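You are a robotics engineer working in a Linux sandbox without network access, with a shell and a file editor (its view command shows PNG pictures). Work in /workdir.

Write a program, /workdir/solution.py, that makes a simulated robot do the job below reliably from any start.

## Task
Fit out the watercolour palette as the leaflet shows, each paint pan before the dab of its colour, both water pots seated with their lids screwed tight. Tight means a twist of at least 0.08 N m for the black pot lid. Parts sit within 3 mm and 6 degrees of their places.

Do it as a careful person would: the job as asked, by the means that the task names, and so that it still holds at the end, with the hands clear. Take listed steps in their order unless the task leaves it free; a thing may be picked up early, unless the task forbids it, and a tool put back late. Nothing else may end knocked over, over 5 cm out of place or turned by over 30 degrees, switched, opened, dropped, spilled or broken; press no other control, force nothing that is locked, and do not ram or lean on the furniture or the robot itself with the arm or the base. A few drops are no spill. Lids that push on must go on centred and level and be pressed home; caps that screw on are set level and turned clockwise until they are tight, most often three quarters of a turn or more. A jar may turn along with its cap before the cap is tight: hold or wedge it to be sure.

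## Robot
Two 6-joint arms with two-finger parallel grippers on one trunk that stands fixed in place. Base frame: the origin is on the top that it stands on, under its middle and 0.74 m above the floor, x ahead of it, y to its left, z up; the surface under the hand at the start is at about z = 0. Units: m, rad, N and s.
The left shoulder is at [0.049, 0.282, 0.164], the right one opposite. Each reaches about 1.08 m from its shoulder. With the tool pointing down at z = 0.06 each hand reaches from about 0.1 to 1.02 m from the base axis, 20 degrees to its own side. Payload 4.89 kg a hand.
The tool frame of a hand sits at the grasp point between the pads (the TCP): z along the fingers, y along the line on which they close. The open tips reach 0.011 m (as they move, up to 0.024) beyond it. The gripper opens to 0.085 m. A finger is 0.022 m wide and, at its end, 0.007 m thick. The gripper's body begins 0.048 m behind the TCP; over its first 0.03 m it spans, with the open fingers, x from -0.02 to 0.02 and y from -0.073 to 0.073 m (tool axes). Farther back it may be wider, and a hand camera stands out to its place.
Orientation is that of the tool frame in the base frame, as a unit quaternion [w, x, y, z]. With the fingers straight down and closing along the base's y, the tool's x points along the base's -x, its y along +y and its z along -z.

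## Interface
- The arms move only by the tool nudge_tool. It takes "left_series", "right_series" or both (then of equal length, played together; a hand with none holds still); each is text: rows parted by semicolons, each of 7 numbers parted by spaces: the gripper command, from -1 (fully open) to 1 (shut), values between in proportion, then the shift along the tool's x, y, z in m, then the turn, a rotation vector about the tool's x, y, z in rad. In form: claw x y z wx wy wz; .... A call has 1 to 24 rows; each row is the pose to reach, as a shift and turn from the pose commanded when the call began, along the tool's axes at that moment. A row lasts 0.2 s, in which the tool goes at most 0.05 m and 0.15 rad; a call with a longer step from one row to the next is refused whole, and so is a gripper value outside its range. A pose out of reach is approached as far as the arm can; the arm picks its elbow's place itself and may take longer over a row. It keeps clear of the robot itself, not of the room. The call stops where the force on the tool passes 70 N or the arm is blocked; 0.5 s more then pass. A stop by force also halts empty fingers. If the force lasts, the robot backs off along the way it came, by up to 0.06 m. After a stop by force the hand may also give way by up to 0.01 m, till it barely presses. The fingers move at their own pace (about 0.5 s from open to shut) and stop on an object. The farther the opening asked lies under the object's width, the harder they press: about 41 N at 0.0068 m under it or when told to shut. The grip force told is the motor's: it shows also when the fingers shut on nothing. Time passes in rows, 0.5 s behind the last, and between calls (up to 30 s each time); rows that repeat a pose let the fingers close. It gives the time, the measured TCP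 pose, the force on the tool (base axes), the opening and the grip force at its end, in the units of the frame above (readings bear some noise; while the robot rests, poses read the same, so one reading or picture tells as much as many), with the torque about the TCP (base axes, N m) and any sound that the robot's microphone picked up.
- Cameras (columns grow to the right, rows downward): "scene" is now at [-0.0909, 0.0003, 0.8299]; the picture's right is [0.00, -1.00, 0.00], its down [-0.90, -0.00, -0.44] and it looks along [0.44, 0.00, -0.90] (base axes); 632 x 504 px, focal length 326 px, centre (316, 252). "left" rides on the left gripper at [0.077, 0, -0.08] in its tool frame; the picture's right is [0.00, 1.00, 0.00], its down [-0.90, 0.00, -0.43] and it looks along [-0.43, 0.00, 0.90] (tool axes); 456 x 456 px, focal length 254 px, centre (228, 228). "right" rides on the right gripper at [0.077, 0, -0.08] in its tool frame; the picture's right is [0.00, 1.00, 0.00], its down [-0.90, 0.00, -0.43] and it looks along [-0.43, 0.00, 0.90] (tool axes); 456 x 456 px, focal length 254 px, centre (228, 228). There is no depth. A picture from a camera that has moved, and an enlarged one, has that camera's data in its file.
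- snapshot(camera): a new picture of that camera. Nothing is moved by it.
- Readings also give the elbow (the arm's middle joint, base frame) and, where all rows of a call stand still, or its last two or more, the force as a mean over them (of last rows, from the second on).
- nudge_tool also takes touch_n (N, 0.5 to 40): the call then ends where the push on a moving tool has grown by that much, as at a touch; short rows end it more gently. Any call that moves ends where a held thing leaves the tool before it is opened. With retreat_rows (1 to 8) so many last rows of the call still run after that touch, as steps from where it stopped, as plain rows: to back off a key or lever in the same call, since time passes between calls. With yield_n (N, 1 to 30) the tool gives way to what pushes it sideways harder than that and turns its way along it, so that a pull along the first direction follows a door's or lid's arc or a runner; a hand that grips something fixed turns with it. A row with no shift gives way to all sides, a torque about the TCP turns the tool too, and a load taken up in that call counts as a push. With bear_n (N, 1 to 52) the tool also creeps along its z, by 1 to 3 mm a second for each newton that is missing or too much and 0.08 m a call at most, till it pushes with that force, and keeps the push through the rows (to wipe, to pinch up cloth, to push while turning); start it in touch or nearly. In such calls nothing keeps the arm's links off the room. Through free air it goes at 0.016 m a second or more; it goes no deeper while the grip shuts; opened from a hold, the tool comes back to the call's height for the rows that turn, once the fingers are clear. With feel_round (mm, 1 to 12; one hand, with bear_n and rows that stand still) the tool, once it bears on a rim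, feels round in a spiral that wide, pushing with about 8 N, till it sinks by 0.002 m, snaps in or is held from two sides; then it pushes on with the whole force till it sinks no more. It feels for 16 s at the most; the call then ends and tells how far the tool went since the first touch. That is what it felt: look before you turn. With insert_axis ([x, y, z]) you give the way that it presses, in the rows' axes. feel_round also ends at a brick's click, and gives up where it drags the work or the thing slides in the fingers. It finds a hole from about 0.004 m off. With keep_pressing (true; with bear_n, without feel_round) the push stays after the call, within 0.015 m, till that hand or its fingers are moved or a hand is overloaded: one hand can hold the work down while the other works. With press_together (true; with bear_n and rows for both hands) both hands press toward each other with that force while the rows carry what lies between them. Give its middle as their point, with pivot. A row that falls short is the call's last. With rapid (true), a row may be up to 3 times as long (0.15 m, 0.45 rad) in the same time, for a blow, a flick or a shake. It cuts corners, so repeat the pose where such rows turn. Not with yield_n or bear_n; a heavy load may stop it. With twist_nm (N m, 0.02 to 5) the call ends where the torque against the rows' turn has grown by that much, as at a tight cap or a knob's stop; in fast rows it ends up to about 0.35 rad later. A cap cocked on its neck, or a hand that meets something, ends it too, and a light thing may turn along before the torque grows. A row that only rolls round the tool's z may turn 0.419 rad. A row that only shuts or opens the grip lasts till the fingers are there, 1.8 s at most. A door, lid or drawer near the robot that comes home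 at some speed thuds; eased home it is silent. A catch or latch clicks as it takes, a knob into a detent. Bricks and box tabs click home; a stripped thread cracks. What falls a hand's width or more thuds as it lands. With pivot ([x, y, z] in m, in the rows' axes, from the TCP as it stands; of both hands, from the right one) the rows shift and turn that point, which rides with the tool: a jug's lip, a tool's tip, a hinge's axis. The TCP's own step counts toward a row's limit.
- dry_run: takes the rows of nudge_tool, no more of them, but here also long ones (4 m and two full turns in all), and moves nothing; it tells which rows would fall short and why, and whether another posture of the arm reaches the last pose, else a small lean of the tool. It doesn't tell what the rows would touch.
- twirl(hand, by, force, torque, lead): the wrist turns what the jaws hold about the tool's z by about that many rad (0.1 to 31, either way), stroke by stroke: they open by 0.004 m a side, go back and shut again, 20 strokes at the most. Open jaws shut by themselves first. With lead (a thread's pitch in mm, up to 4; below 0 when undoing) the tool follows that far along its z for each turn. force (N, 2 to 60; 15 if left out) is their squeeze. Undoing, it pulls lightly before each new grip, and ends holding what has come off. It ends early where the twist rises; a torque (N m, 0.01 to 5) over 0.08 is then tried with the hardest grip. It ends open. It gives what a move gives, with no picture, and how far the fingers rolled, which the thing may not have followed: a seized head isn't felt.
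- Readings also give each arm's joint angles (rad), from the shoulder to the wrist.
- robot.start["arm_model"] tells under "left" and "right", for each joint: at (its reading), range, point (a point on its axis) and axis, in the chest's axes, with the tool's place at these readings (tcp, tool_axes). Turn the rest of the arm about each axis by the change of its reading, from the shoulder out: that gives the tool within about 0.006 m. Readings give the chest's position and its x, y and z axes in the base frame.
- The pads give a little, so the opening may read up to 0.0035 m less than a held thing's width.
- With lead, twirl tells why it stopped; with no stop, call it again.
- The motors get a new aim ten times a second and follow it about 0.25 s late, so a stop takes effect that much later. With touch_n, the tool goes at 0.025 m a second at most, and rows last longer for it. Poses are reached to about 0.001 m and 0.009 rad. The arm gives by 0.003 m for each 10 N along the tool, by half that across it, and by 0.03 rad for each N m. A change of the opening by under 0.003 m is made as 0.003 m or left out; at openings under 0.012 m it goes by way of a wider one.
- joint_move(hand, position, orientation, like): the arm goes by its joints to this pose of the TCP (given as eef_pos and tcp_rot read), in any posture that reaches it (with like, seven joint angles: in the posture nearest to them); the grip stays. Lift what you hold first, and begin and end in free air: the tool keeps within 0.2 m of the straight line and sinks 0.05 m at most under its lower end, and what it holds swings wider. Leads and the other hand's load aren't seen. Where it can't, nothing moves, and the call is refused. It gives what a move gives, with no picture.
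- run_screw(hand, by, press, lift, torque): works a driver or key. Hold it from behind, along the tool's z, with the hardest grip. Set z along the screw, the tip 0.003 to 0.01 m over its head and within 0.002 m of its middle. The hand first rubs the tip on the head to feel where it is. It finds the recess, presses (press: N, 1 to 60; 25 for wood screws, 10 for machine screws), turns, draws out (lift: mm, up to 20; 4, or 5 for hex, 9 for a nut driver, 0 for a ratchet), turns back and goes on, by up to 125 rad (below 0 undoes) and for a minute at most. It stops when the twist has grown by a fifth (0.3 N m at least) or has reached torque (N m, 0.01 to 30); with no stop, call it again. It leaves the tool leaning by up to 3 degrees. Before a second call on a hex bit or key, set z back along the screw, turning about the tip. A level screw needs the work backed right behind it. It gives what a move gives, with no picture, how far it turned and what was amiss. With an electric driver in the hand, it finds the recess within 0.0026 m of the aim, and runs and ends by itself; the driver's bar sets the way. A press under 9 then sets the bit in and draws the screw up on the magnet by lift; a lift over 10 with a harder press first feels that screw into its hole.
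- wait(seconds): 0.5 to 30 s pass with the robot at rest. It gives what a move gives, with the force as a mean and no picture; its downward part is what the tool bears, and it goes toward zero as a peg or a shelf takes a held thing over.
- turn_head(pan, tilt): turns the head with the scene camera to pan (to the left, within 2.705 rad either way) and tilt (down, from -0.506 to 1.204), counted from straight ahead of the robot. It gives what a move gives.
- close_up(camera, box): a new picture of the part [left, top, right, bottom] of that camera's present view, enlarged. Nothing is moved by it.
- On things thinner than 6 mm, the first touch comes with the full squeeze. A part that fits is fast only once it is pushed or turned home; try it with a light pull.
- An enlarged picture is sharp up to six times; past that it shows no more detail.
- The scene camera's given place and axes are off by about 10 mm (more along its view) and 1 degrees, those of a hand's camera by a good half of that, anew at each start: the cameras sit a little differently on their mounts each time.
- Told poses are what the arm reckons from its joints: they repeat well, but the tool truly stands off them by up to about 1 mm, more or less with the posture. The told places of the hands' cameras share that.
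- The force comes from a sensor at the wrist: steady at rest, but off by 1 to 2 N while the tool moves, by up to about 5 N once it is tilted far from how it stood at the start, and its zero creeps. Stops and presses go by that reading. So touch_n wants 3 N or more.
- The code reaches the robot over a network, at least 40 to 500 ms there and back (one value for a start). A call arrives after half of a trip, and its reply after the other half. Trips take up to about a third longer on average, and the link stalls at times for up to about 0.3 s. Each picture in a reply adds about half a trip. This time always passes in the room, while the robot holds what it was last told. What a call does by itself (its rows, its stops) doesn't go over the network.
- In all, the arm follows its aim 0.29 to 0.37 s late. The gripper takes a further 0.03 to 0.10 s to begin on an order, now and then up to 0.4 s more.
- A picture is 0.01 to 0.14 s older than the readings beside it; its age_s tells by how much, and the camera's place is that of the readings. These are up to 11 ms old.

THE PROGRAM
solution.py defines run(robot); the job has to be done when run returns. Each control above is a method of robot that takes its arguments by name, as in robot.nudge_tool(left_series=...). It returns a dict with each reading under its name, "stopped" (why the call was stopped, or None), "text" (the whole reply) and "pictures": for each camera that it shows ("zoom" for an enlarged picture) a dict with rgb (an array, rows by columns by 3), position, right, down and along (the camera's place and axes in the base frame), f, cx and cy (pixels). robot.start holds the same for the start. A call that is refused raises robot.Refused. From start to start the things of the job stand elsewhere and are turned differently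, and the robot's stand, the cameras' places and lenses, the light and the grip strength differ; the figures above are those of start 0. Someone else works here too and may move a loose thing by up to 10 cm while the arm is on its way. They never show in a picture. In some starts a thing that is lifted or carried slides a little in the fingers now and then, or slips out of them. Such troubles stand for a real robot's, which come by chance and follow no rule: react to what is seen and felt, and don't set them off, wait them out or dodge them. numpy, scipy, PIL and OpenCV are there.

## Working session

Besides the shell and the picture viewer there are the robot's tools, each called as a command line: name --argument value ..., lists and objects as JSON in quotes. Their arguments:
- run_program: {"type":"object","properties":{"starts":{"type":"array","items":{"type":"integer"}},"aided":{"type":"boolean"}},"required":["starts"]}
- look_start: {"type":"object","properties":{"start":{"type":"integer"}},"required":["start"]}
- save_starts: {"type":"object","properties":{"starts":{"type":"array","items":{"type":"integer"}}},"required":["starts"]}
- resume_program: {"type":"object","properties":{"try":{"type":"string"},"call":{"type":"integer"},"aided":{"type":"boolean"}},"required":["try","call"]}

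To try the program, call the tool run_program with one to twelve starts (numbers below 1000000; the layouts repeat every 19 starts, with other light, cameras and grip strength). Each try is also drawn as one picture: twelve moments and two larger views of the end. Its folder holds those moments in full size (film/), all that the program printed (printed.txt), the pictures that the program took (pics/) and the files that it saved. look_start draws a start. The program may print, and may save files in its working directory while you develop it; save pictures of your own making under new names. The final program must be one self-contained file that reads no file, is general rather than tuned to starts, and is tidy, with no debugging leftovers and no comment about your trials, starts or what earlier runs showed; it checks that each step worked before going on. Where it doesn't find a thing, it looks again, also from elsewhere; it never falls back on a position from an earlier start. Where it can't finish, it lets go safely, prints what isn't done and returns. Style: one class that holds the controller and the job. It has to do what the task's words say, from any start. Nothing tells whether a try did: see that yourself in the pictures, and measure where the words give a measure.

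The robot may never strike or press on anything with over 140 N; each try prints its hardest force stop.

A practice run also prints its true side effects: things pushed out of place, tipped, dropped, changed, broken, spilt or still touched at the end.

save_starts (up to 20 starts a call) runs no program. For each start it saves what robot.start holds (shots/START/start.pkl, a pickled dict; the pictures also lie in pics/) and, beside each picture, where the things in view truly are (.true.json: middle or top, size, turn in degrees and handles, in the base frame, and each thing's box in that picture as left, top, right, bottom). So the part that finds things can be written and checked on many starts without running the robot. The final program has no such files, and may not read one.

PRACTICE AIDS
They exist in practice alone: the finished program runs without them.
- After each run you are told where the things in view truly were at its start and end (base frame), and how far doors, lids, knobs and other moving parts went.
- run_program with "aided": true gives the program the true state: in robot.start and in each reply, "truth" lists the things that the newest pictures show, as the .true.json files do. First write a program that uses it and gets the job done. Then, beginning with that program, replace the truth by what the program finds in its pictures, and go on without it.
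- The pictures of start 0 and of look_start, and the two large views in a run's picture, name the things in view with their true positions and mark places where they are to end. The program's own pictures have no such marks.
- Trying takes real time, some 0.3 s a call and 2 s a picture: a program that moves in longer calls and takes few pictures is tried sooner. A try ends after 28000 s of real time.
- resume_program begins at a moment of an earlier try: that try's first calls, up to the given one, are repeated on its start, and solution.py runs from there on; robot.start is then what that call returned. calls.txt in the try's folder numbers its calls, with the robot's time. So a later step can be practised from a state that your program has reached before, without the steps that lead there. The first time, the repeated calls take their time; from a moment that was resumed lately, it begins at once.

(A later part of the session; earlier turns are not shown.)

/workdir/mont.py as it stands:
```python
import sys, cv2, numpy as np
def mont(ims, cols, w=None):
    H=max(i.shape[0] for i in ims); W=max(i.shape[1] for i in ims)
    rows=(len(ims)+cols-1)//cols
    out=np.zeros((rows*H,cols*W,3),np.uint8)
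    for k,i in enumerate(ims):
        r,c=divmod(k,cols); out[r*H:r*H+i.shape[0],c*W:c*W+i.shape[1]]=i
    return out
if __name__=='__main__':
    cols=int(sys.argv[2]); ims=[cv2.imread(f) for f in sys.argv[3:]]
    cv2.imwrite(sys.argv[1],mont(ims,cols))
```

View /tmp/b.png

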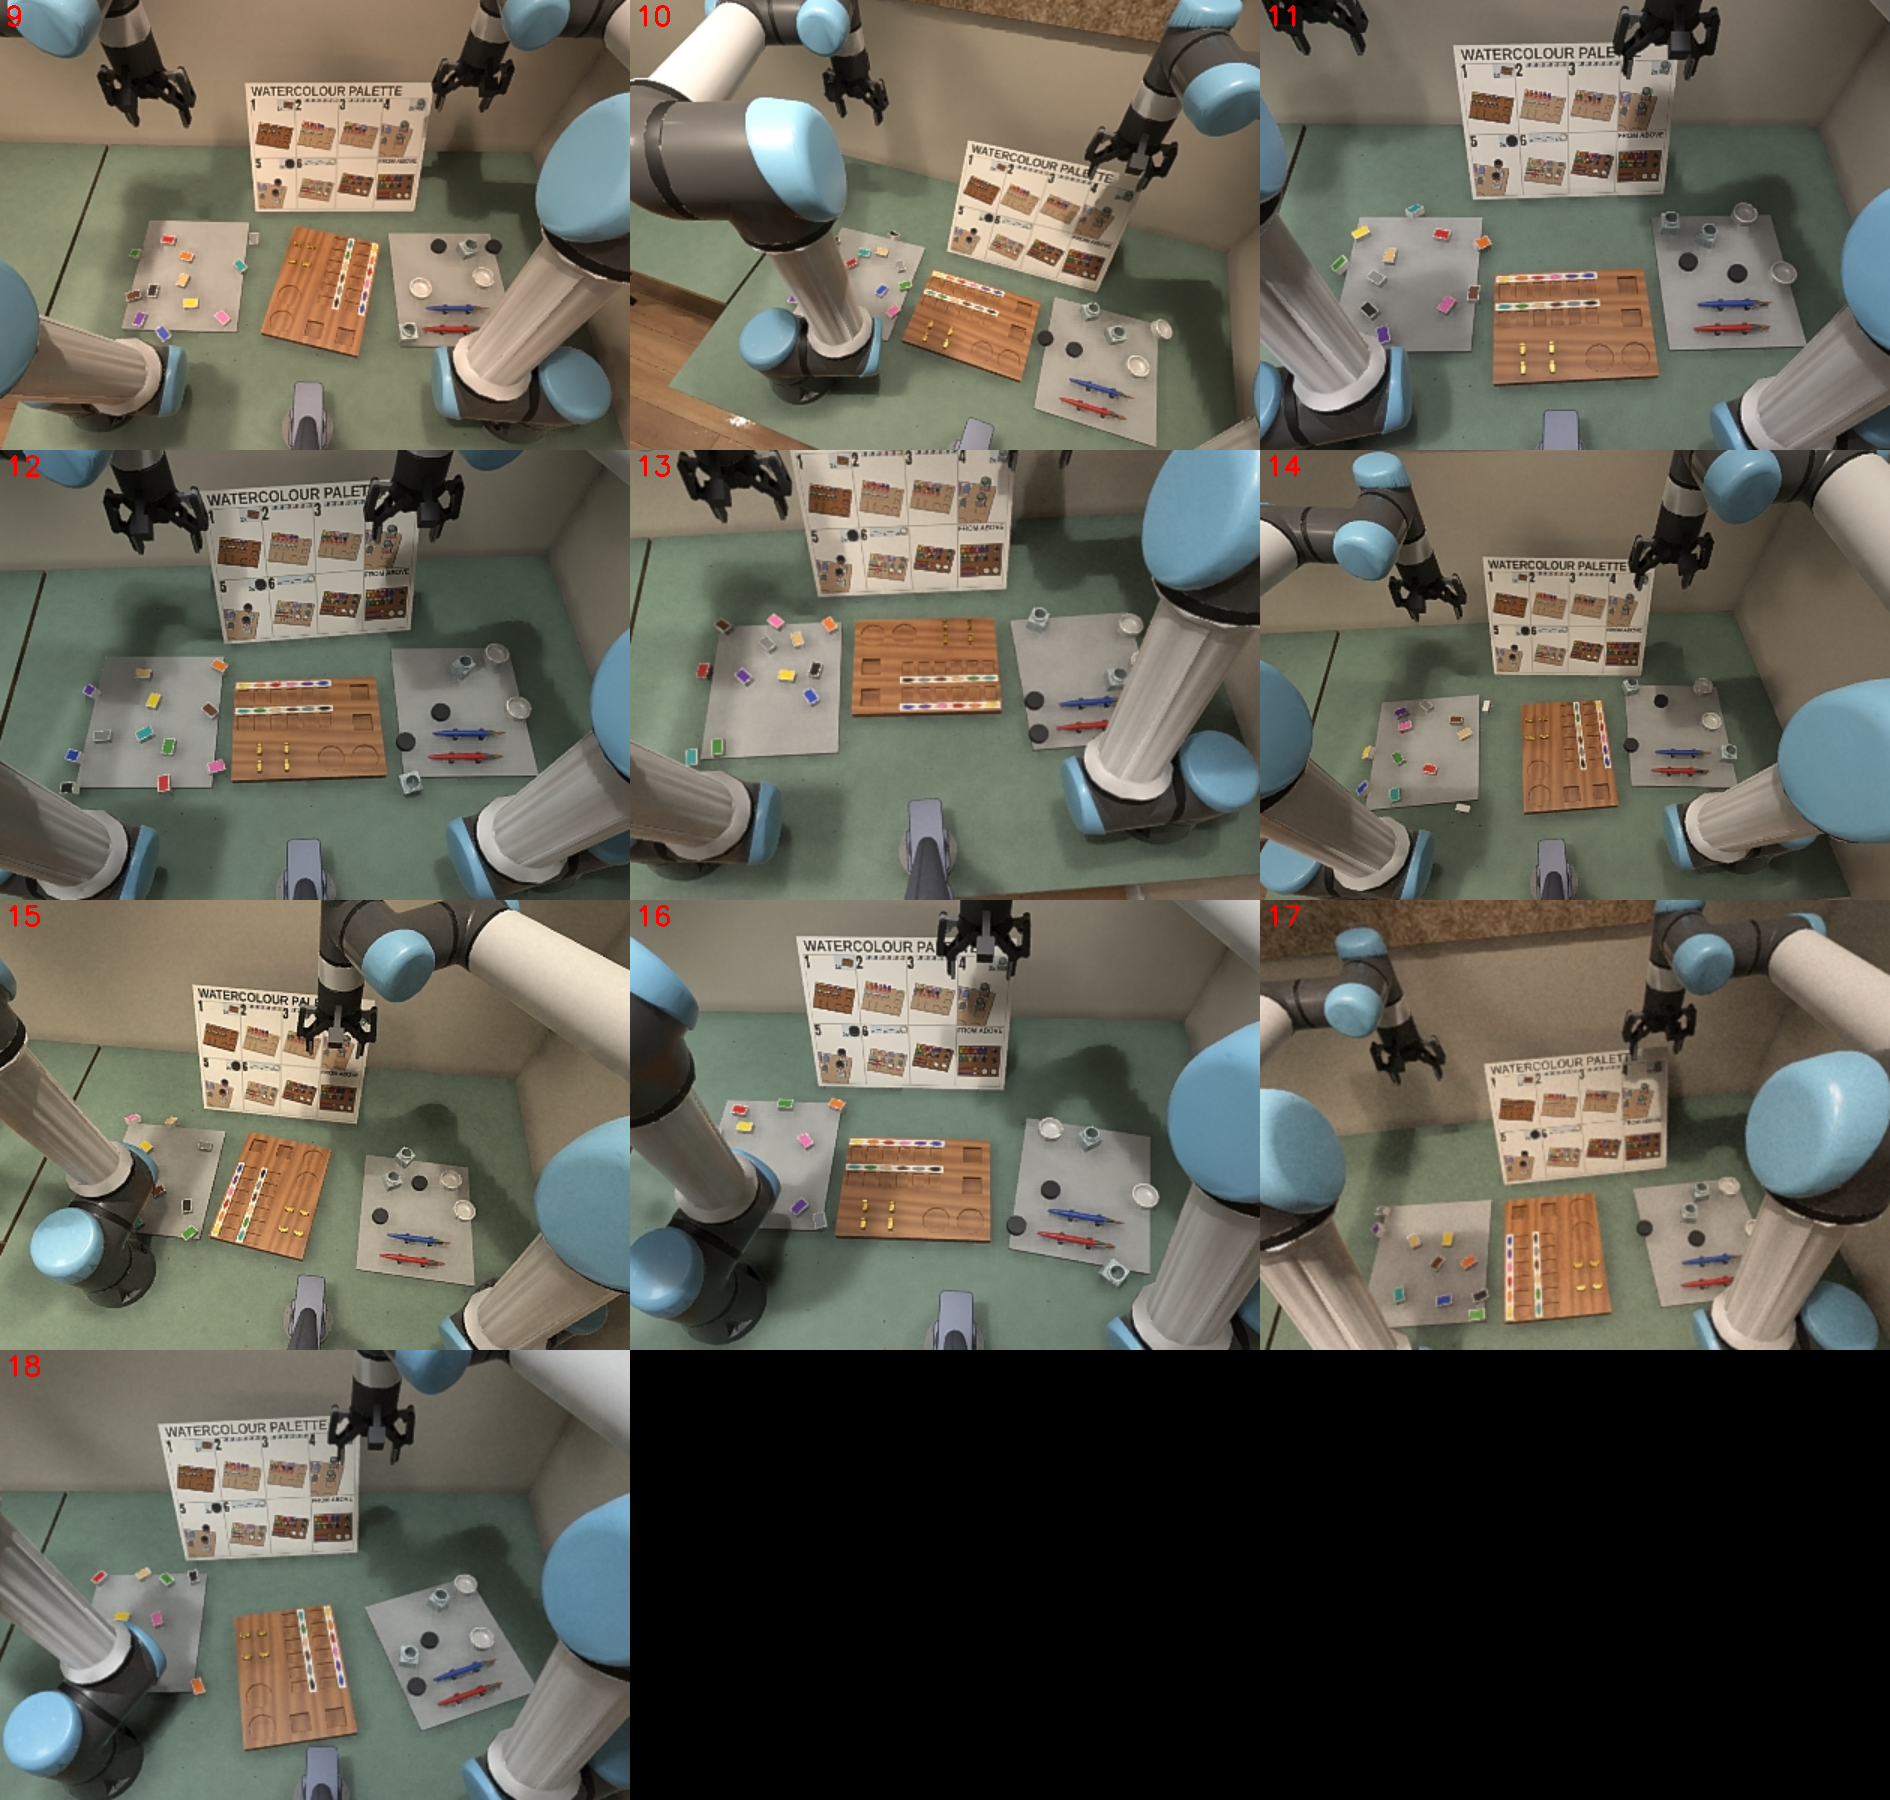

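View /tmp/c.png

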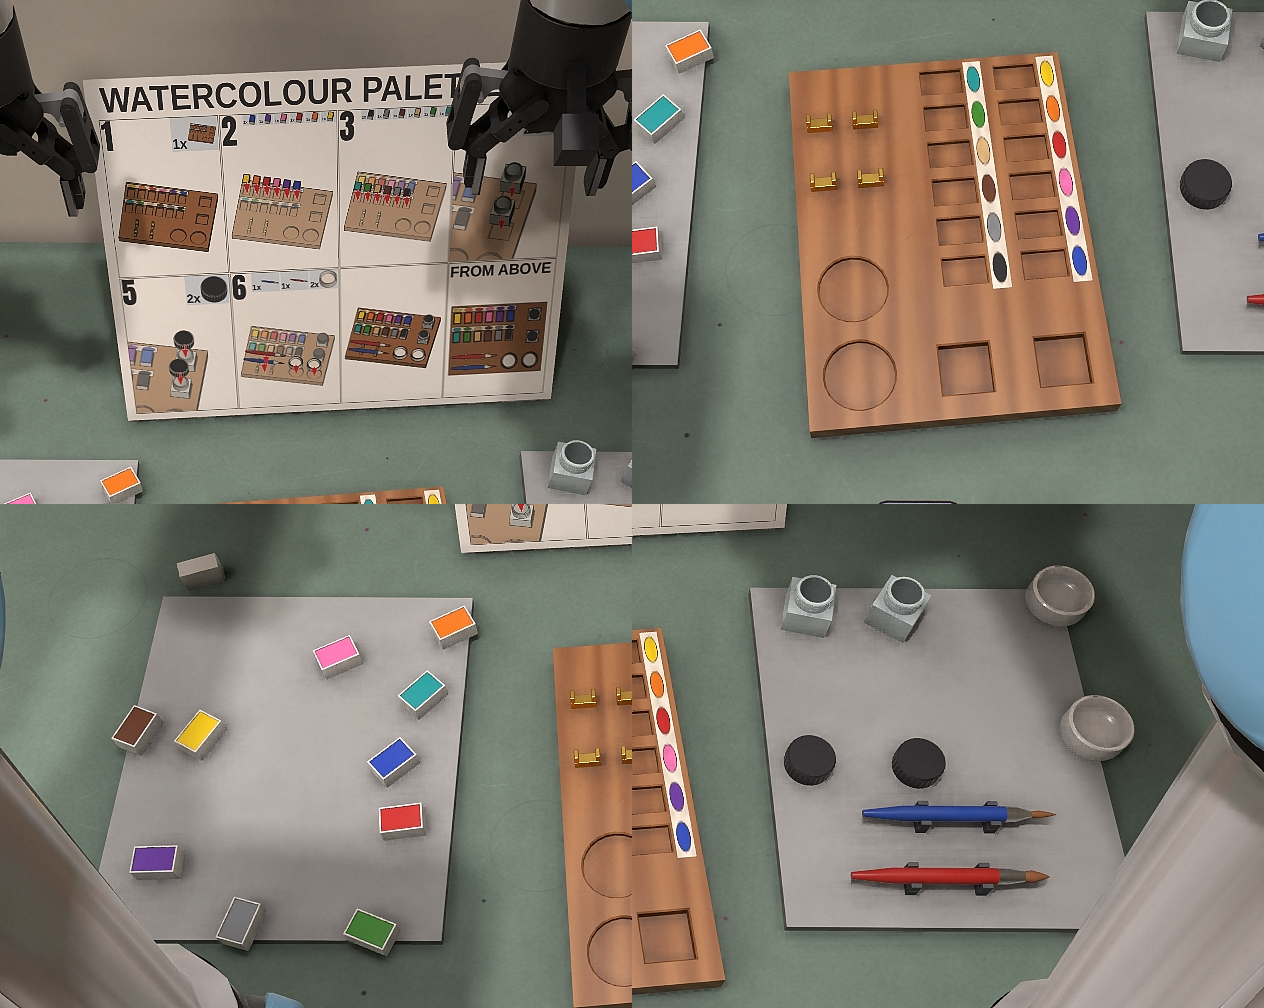

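View /workdir/runs/003_start0/film.png

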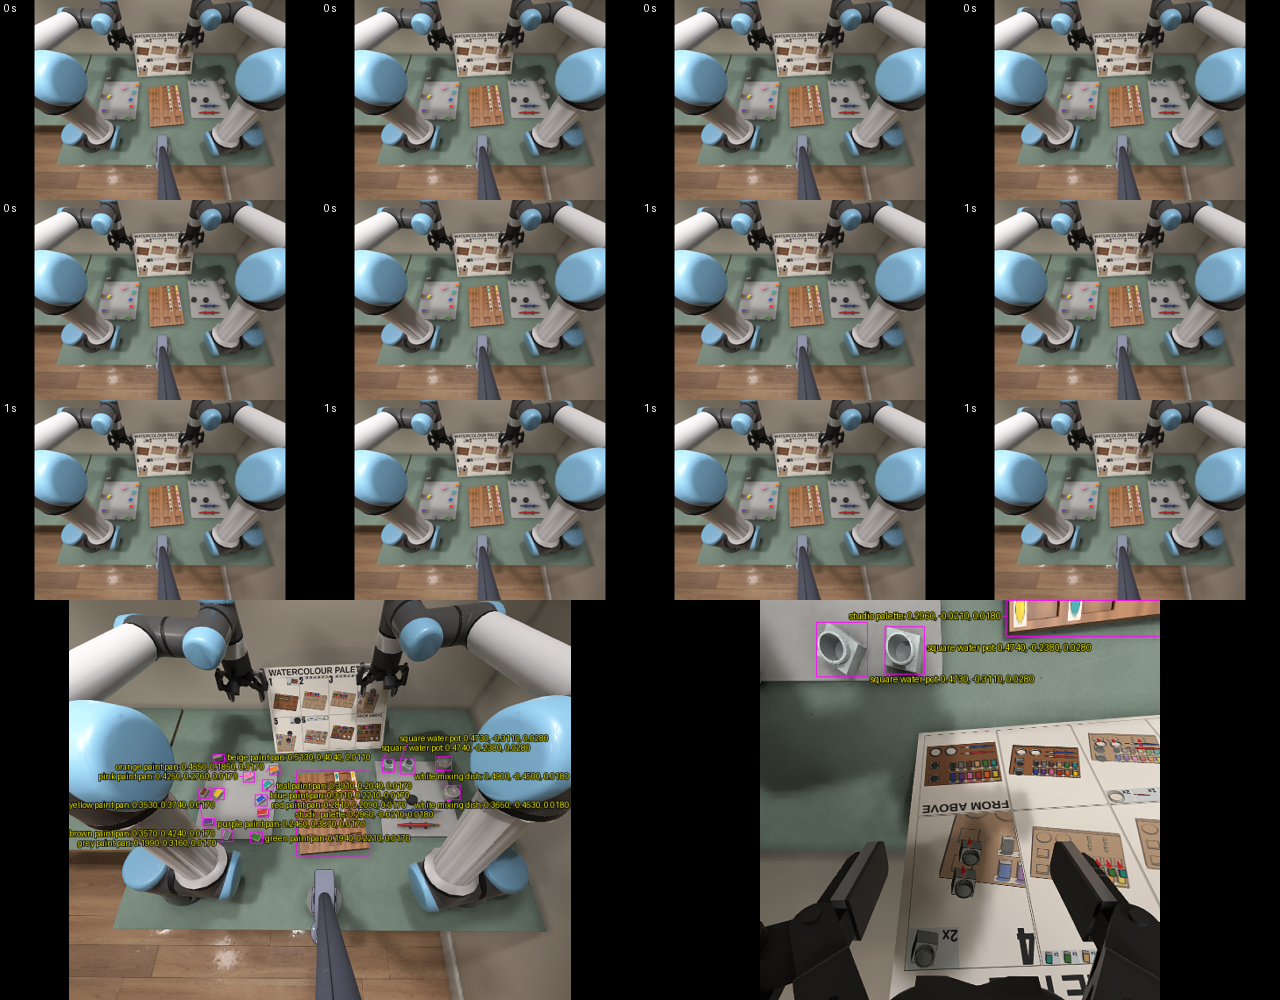

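```bash
cd /workdir; cat > solution.py <<'EOF'
def run(robot):
    r=robot.nudge_tool(right_series=";".join("-1 %f %f %f 0 0 0"%(0,-0.02*i,-0.01*i) for i in range(1,12)))
    print(r['text'], list(r['pictures']))
    for box in ([250,90,330,150],[320,90,400,150],[250,135,330,195],[320,135,400,195],[280,205,380,275],[280,260,380,330],[390,190,490,260],[390,235,490,305]):
        r=robot.close_up(camera="scene", box=box)
        print(r["text"])
EOF
```

```text
(no output)
```

run_program --starts '[0]'

```text
start 0: the program ran to its end; ended at 5 s after 9 calls; force stops 0; side effects: none; picture: runs/004_start0/film.png
truly, at the start (base frame, m): studio palette middle [0.296, -0.021, 0.018], turned -174.0 degrees; yellow paint pan middle [0.353, 0.374, 0.017], turned -118.0 degrees; orange paint pan middle [0.455, 0.185, 0.017], turned 30.0 degrees; red paint pan middle [0.281, 0.209, 0.017], turned 8.0 degrees; pink paint pan middle [0.425, 0.276, 0.017], turned 28.0 degrees; purple paint pan middle [0.246, 0.387, 0.017], turned -178.0 degrees; blue paint pan middle [0.331, 0.221, 0.017], turned 43.0 degrees; teal paint pan middle [0.391, 0.204, 0.017], turned -132.0 degrees; green paint pan middle [0.194, 0.221, 0.017], turned -22.0 degrees; beige paint pan middle [0.513, 0.404, 0.011], turned 23.0 degrees; brown paint pan middle [0.357, 0.424, 0.017], turned -111.0 degrees; grey paint pan middle [0.199, 0.316, 0.017], turned -105.0 degrees; square water pot middle [0.474, -0.238, 0.028], turned -103.0 degrees; white mixing dish middle [0.49, -0.45, 0.018], turned -117.0 degrees; square water pot middle [0.473, -0.311, 0.028], turned 56.0 degrees; white mixing dish middle [0.365, -0.453, 0.018], turned -170.0 degrees
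truly, at the end (base frame, m): studio palette middle [0.296, -0.021, 0.018], turned -174.0 degrees; yellow paint pan middle [0.353, 0.374, 0.017], turned -118.0 degrees; orange paint pan middle [0.455, 0.185, 0.017], turned 30.0 degrees; red paint pan middle [0.281, 0.209, 0.017], turned 8.0 degrees; pink paint pan middle [0.425, 0.276, 0.017], turned 28.0 degrees; purple paint pan middle [0.246, 0.387, 0.017], turned -178.0 degrees; blue paint pan middle [0.331, 0.221, 0.017], turned 43.0 degrees; teal paint pan middle [0.391, 0.204, 0.017], turned -132.0 degrees; green paint pan middle [0.194, 0.221, 0.017], turned -22.0 degrees; beige paint pan middle [0.513, 0.404, 0.011], turned 23.0 degrees; brown paint pan middle [0.357, 0.424, 0.017], turned -111.0 degrees; grey paint pan middle [0.199, 0.316, 0.017], turned -105.0 degrees; square water pot middle [0.474, -0.238, 0.028], turned -103.0 degrees; white mixing dish middle [0.49, -0.45, 0.018], turned -117.0 degrees; square water pot middle [0.473, -0.311, 0.028], turned 56.0 degrees; white mixing dish middle [0.365, -0.453, 0.018], turned -170.0 degrees
t: 3.0
left_eef_pos: [0.577, 0.2454, 0.2434]
left_tcp_rot: [0.0, 0.0, 1.0, 0.0]
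left_force: [-0.1, 0.0, -0.1]
left_ft_torque: [-0.01, -0.02, 0.0]
left_gripper_width: 0.0853
left_grip_force: 0.0
left_joint angles: [0.077, 0.119, 0.0, 1.712, 1.831, 1.571, 0.077]
left_elbow: [0.1089, 0.4089, 0.5862]
right_eef_pos: [0.5936, -0.3871, 0.3624]
right_tcp_rot: [0.0, 0.0, 1.0, 0.001]
right_force: [-0.2, 0.4, -0.8]
right_ft_torque: [-0.06, -0.02, 0.01]
right_gripper_width: 0.0853
right_grip_force: 0.1
right_joint angles: [-0.192, 0.061, 0.0, 1.468, 1.531, 1.569, -0.192]
right_elbow: [0.0869, -0.418, 0.5879]
right joints allow a turn about the tool's z of: [3.142, -2.793]
chest position: [0.0, -0.0001, 0.164]
chest axes: [[1.0, 0.0, 0.0], [0.0, 1.0, 0.0], [0.0, 0.0, 1.0]]
head pan, tilt: [0.005, 1.112] []
7.90 times; it has an f, cx and cy of its own
7.90 times; it has an f, cx and cy of its own
7.90 times; it has an f, cx and cy of its own
7.90 times; it has an f, cx and cy of its own
6.32 times; it has an f, cx and cy of its own
6.32 times; it has an f, cx and cy of its own
6.32 times; it has an f, cx and cy of its own
6.32 times; it has an f, cx and cy of its own
```

```bash
cd /workdir; ls runs/004_start0/pics; f=(runs/004_start0/pics/*zoom.png); python3 mont.py /tmp/c.png 2 ${f[@]:0:4};  python3 mont.py /tmp/d.png 2 ${f[@]:4:4}
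```

```text
000_left.json
000_left.png
000_right.json
000_right.png
000_scene.json
000_scene.png
002_zoom.json
002_zoom.png
003_zoom.json
003_zoom.png
004_zoom.json
004_zoom.png
005_zoom.json
005_zoom.png
006_zoom.json
006_zoom.png
007_zoom.json
007_zoom.png
008_zoom.json
008_zoom.png
009_zoom.json
009_zoom.png
```

View /tmp/c.png

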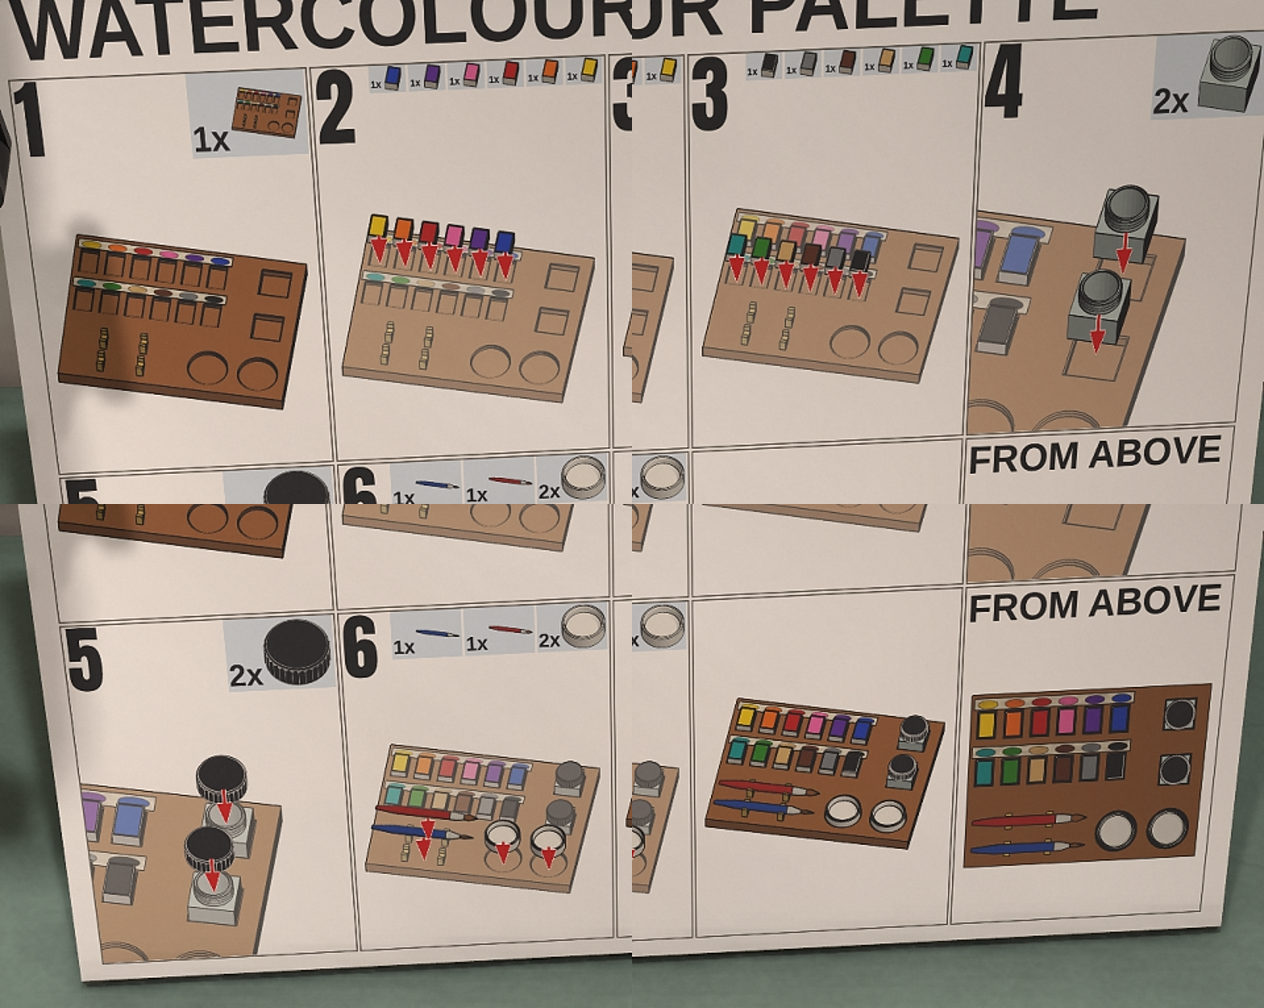

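View /tmp/d.png

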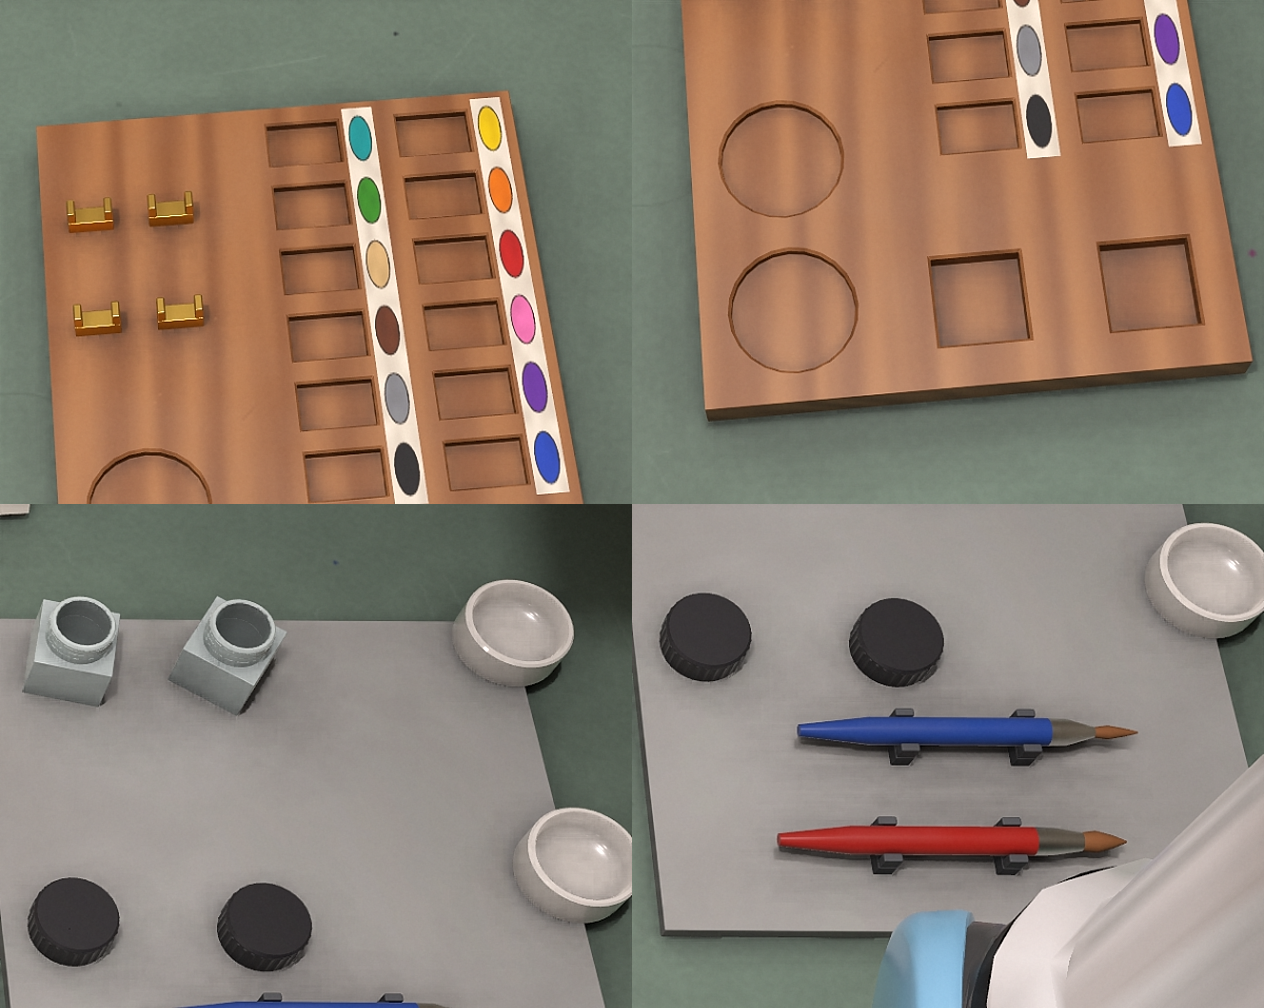

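```bash
mkdir -p /workdir/dev; cd /workdir; cat > dev/base.py <<'EOF'
import pickle, time
import numpy as np
from scipy.spatial.transform import Rotation as Rot
DOWN=np.diag([-1.,1,-1])
def Rz(a): return Rot.from_rotvec([0,0,a]).as_matrix()
def Ry(a): return Rot.from_rotvec([0,a,0]).as_matrix()
def Rx(a): return Rot.from_rotvec([a,0,0]).as_matrix()
class B:
    def __init__(s,robot):
        s.robot=robot; s.r=dict(robot.start); s.grip={'left':-1.,'right':-1.}; s.log=[]
    def pose(s,h):
        q=s.r[h+'_tcp_rot']
        return np.array(s.r[h+'_eef_pos']),Rot.from_quat([q[1],q[2],q[3],q[0]]).as_matrix()
    def move(s,h,p,R=None,grip=None,step=0.045,hold=0,**kw):
        p0,R0=s.pose(h)
        if R is None: R=R0
        if grip is not None: s.grip[h]=grip
        d=R0.T@(np.array(p)-p0); w=Rot.from_matrix(R0.T@R).as_rotvec()
        n=int(max(1,np.ceil(np.linalg.norm(d)/step),np.ceil(np.linalg.norm(w)/0.145)))
        fr=[(i+1)/n for i in range(n)]+[1]*hold
        rows=";".join("%.4f "%s.grip[h]+" ".join("%.5f"%v for v in np.r_[d*f,w*f]) for f in fr)
        r=s.robot.nudge_tool(**{h+'_series':rows},**kw); s.r.update(r)
        e=s.pose(h)[0]-p
        if r['stopped'] or np.linalg.norm(e)>0.002: print('MOVE',h,np.round(p,3),np.round(e,4),r['stopped'],[l for l in r['text'].split('\n') if not l.startswith(('left_','right_','chest','head','t:'))])
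        return r
    def shot(s,cam,box=None,tag=''):
        r=s.robot.snapshot(camera=cam) if box is None else s.robot.close_up(camera=cam,box=[int(b) for b in box])
        pic=list(r['pictures'].values())[0]
        s.log.append(dict(tag=tag,cam=cam,box=box,pic=pic,truth=r.get('truth'),state={k:v for k,v in s.r.items() if k not in('pictures','truth','text')}))
        return r
    def save(s):
        pickle.dump(s.log,open('log.pkl','wb'))
EOF
cat > dev/e1.py <<'EOF'
def run(robot):
    b=B(robot); t0=time.time()
    print(robot.start['truth'])
    pal=np.array([0.296,-0.021,0.0])
    b.move('right',[0.45,-0.40,0.30],DOWN)
    b.move('left',[0.45,0.25,0.30],DOWN)
    print(time.time()-t0)
    for h in ('left','right'):
        for yaw,z,off,tilt in [(0,0.20,0.0,0),(1.2,0.2,0.0,0),(-1.2,0.2,0,0),(0,0.12,0.02,0),(0,0.22,0.07,0.4),(-2.3 if h=='left' else 2.3,0.25,0,0)]:
            R=Rz(yaw)@DOWN@Ry(-tilt)
            b.move(h,pal+[0,0,z]-Rz(yaw)@DOWN@np.array([off+0.02,0,0]),R,hold=2)
            r=b.shot(h,tag='cal')
            print(h,yaw,b.r[h+'_eef_pos'],b.r[h+'_joint angles'],time.time()-t0,b.r['t'])
        if h=='left': print(r.keys(),r['text'],r['truth'])
        b.move(h,pal+[0.04,0,0.2],DOWN,hold=2)
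        if h=='left':
            for x in (60,170,280):
                for y in (0,110,220):
                    b.shot(h,[x,y,x+120,y+120],tag='tile')
        b.move(h,[0.36,0.3 if h=='left' else -0.33,0.25],DOWN,hold=2)
        r=b.shot(h,tag='mat'); print(r['truth'])
    b.save()
    print(time.time()-t0)
EOF
cat dev/base.py dev/e1.py > solution.py
```

```text
(no output)
```

run_program --starts '[0]' --aided true

```text
start 0: the program ran to its end; ended at 62 s after 41 calls; force stops 0; side effects: none; picture: runs/005_start0/film.png
truly, at the start (base frame, m): studio palette middle [0.296, -0.021, 0.018], turned -174.0 degrees; yellow paint pan middle [0.353, 0.374, 0.017], turned -118.0 degrees; orange paint pan middle [0.455, 0.185, 0.017], turned 30.0 degrees; red paint pan middle [0.281, 0.209, 0.017], turned 8.0 degrees; pink paint pan middle [0.425, 0.276, 0.017], turned 28.0 degrees; purple paint pan middle [0.246, 0.387, 0.017], turned -178.0 degrees; blue paint pan middle [0.331, 0.221, 0.017], turned 43.0 degrees; teal paint pan middle [0.391, 0.204, 0.017], turned -132.0 degrees; green paint pan middle [0.194, 0.221, 0.017], turned -22.0 degrees; beige paint pan middle [0.513, 0.404, 0.011], turned 23.0 degrees; brown paint pan middle [0.357, 0.424, 0.017], turned -111.0 degrees; grey paint pan middle [0.199, 0.316, 0.017], turned -105.0 degrees; square water pot middle [0.474, -0.238, 0.028], turned -103.0 degrees; white mixing dish middle [0.49, -0.45, 0.018], turned -117.0 degrees; square water pot middle [0.473, -0.311, 0.028], turned 56.0 degrees; white mixing dish middle [0.365, -0.453, 0.018], turned -170.0 degrees
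truly, at the end (base frame, m): studio palette middle [0.296, -0.021, 0.018], turned -174.0 degrees; yellow paint pan middle [0.353, 0.374, 0.017], turned -118.0 degrees; orange paint pan middle [0.455, 0.185, 0.017], turned 30.0 degrees; red paint pan middle [0.281, 0.209, 0.017], turned 8.0 degrees; pink paint pan middle [0.425, 0.276, 0.017], turned 28.0 degrees; purple paint pan middle [0.246, 0.387, 0.017], turned -178.0 degrees; blue paint pan middle [0.331, 0.221, 0.017], turned 43.0 degrees; teal paint pan middle [0.391, 0.204, 0.017], turned -132.0 degrees; green paint pan middle [0.194, 0.221, 0.017], turned -22.0 degrees; beige paint pan middle [0.513, 0.404, 0.011], turned 23.0 degrees; brown paint pan middle [0.357, 0.424, 0.017], turned -111.0 degrees; grey paint pan middle [0.199, 0.316, 0.017], turned -105.0 degrees; black paint pan middle [0.194, 0.437, 0.015], turned 36.0 degrees; square water pot middle [0.474, -0.238, 0.028], turned -103.0 degrees; white mixing dish middle [0.49, -0.45, 0.018], turned -117.0 degrees; square water pot middle [0.473, -0.311, 0.028], turned 56.0 degrees
236579895 50.1
right 2.3 [0.2819, -0.0058, 0.2493] [0.789, -0.07, 0.0, 1.89, 1.82, 1.571, -1.51] 57.0781934261322 54.6
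[{'name': 'studio palette', 'centre': [0.296, -0.021, 0.018], 'size': [0.296, 0.22, 0.036], 'yaw': -174.0, 'tilt': 0, 'foot_top_z': [0.0, 0.036]}, {'name': 'yellow paint pan', 'centre': [0.353, 0.374, 0.017], 'size': [0.021, 0.032, 0.015], 'yaw': -118.0, 'tilt': 0, 'foot_top_z': [0.009, 0.024]}, {'name': 'orange paint pan', 'centre': [0.455, 0.185, 0.017], 'size': [0.021, 0.032, 0.015], 'yaw': 30.0, 'tilt': 0, 'foot_top_z': [0.009, 0.024]}, {'name': 'red paint pan', 'centre': [0.281, 0.209, 0.017], 'size': [0.021, 0.032, 0.015], 'yaw': 8.0, 'tilt': 0, 'foot_top_z': [0.009, 0.024]}, {'name': 'pink paint pan', 'centre': [0.425, 0.276, 0.017], 'size': [0.021, 0.032, 0.015], 'yaw': 28.0, 'tilt': 0, 'foot_top_z': [0.009, 0.024]}, {'name': 'purple paint pan', 'centre': [0.246, 0.387, 0.017], 'size': [0.021, 0.032, 0.015], 'yaw': -178.0, 'tilt': 0, 'foot_top_z': [0.009, 0.024]}, {'name': 'blue paint pan', 'centre': [0.331, 0.221, 0.017], 'size': [0.021, 0.032, 0.015], 'yaw': 43.0, 'tilt': 0, 'foot_top_z': [0.009, 0.024]}, {'name': 'teal paint pan', 'centre': [0.391, 0.204, 0.017], 'size': [0.021, 0.032, 0.015], 'yaw': -132.0, 'tilt': 0, 'foot_top_z': [0.009, 0.024]}, {'name': 'green paint pan', 'centre': [0.194, 0.221, 0.017], 'size': [0.021, 0.032, 0.015], 'yaw': -22.0, 'tilt': 0, 'foot_top_z': [0.009, 0.024]}, {'name': 'beige paint pan', 'centre': [0.513, 0.404, 0.011], 'size': [0.021, 0.032, 0.015], 'yaw': 23.0, 'tilt': 90, 'foot_top_z': [0.0, 0.021]}, {'name': 'brown paint pan', 'centre': [0.357, 0.424, 0.017], 'size': [0.021, 0.032, 0.015], 'yaw': -111.0, 'tilt': 0, 'foot_top_z': [0.009, 0.024]}, {'name': 'grey paint pan', 'centre': [0.199, 0.316, 0.017], 'size': [0.021, 0.032, 0.015], 'yaw': -105.0, 'tilt': 0, 'foot_top_z': [0.009, 0.024]}, {'name': 'black paint pan', 'centre':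 [0.194, 0.437, 0.015], 'size': [0.021, 0.032, 0.015], 'yaw': 36.0, 'tilt': 27, 'foot_top_z': [0.0, 0.03]}, {'name': 'square water pot', 'centre': [0.474, -0.238, 0.028], 'size': [0.036, 0.036, 0.038], 'yaw': -103.0, 'tilt': 0, 'foot_top_z': [0.009, 0.047]}, {'name': 'white mixing dish', 'centre': [0.49, -0.45, 0.018], 'size': [0.05, 0.05, 0.018], 'yaw': -117.0, 'tilt': 0, 'foot_top_z': [0.009, 0.027]}, {'name': 'square water pot', 'centre': [0.473, -0.311, 0.028], 'size': [0.036, 0.036, 0.038], 'yaw': 56.0, 'tilt': 0, 'foot_top_z': [0.009, 0.047]}]
62.51981496810913
```

```bash
cd /workdir; ls runs/*/ | tail -12
```

```text
pics
printed.txt
solution.py

runs/005_start0/:
calls.txt
film
film.png
log.pkl
pics
printed.txt
solution.py
```

```bash
cd /workdir; cut -c1-420 runs/005_start0/printed.txt; cat > dev/show.py <<'EOF'
import sys,pickle,cv2
sys.path.insert(0,'/workdir')
from mont import mont
L=pickle.load(open(sys.argv[1]+'/log.pkl','rb'))
idx=eval(sys.argv[2]); cols=int(sys.argv[3])
ims=[]
for i in idx:
    im=L[i]['pic']['rgb'][...,::-1].copy(); cv2.putText(im,str(i),(5,20),0,0.7,(0,0,255),2); ims.append(im)
cv2.imwrite(sys.argv[4] if len(sys.argv)>4 else '/tmp/c.png',mont(ims,cols))
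EOF
python3 dev/show.py runs/005_start0 '[0,1,2,3,4,5,15,22]' 4;python3 dev/show.py runs/005_start0 '[6,9,12,7,10,13,8,11,14]' 3 /tmp/d.png
```

```text
[{'name': 'studio palette', 'centre': [0.296, -0.021, 0.018], 'size': [0.296, 0.22, 0.036], 'yaw': -174.0, 'tilt': 0, 'foot_top_z': [0.0, 0.036]}, {'name': 'yellow paint pan', 'centre': [0.353, 0.374, 0.017], 'size': [0.021, 0.032, 0.015], 'yaw': -118.0, 'tilt': 0, 'foot_top_z': [0.009, 0.024]}, {'name': 'orange paint pan', 'centre': [0.455, 0.185, 0.017], 'size': [0.021, 0.032, 0.015], 'yaw': 30.0, 'tilt': 0, 'foot_
3.24819278717041
left 0 [0.316, -0.0216, 0.2002] [0.78, 0.068, 0.0, 1.885, 1.951, 1.571, 0.78] 6.430322885513306 6.7
left 1.2 [0.3034, -0.0024, 0.2] [0.768, 0.012, 0.0, 1.943, 1.953, 1.567, 1.969] 9.450635194778442 9.9
left -1.2 [0.3037, -0.0395, 0.2003] [0.826, 0.093, 0.0, 1.857, 1.948, 1.578, -0.379] 14.265689373016357 14.6
left 0 [0.3358, -0.0212, 0.1197] [0.75, 0.185, 0.0, 1.981, 2.164, 1.567, 0.752] 17.49364399909973 17.8
left 0 [0.3849, -0.0208, 0.2209] [0.817, 0.072, 0.0, 1.957, 2.318, 1.861, 0.773] 20.111541271209717 19.8
left -2.3 [0.2831, -0.0366, 0.2494] [0.848, 0.028, 0.0, 1.792, 1.813, 1.569, -1.45] 24.756145000457764 24.6
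dict_keys(['stopped', 'text', 'taken', 'truth', 'pictures']) taken [{'name': 'studio palette', 'centre': [0.296, -0.021, 0.018], 'size': [0.296, 0.22, 0.036], 'yaw': -174.0, 'tilt': 0, 'foot_top_z': [0.0, 0.036]}, {'name': 'yellow paint pan', 'centre': [0.353, 0.374, 0.017], 'size': [0.021, 0.032, 0.015], 'yaw': -118.0, 'tilt': 0, 'foot_top_z': [0.009, 0.024]}, {'name': 'orange paint pan', 'centre': [0.455, 0.185, 0.
MOVE left [0.36 0.3  0.25] [-0.0018  0.0001 -0.0022] None ["left joints allow a turn about the tool's z of: [2.967, -2.967]"]
[{'name': 'studio palette', 'centre': [0.296, -0.021, 0.018], 'size': [0.296, 0.22, 0.036], 'yaw': -174.0, 'tilt': 0, 'foot_top_z': [0.0, 0.036]}, {'name': 'yellow paint pan', 'centre': [0.353, 0.374, 0.017], 'size': [0.021, 0.032, 0.015], 'yaw': -118.0, 'tilt': 0, 'foot_top_z': [0.009, 0.024]}, {'name': 'orange paint pan', 'centre': [0.455, 0.185, 0.017], 'size': [0.021, 0.032, 0.015], 'yaw': 30.0, 'tilt': 0, 'foot_
right 0 [0.3161, -0.021, 0.2002] [0.714, -0.021, 0.0, 1.976, 1.955, 1.571, 0.714] 40.75536108016968 37.0
right 1.2 [0.3032, -0.0023, 0.1999] [0.764, 0.002, 0.0, 1.953, 1.955, 1.573, -0.438] 43.62514138221741 40.1
right -1.2 [0.3033, -0.0403, 0.2] [0.7, -0.08, 0.0, 2.032, 1.955, 1.571, 1.901] 48.440845251083374 44.9
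right 0 [0.3358, -0.021, 0.1199] [0.686, 0.108, 0.0, 2.07, 2.173, 1.569, 0.681] 51.29995250701904 48.1
right 0 [0.386, -0.0207, 0.2206] [0.75, -0.01, 0.0, 2.046, 2.335, 1.84, 0.714] 53.69328236579895 50.1
right 2.3 [0.2819, -0.0058, 0.2493] [0.789, -0.07, 0.0, 1.89, 1.82, 1.571, -1.51] 57.0781934261322 54.6
[{'name': 'studio palette', 'centre': [0.296, -0.021, 0.018], 'size': [0.296, 0.22, 0.036], 'yaw': -174.0, 'tilt': 0, 'foot_top_z': [0.0, 0.036]}, {'name': 'yellow paint pan', 'centre': [0.353, 0.374, 0.017], 'size': [0.021, 0.032, 0.015], 'yaw': -118.0, 'tilt': 0, 'foot_top_z': [0.009, 0.024]}, {'name': 'orange paint pan', 'centre': [0.455, 0.185, 0.017], 'size': [0.021, 0.032, 0.015], 'yaw': 30.0, 'tilt': 0, 'foot_
62.51981496810913
```

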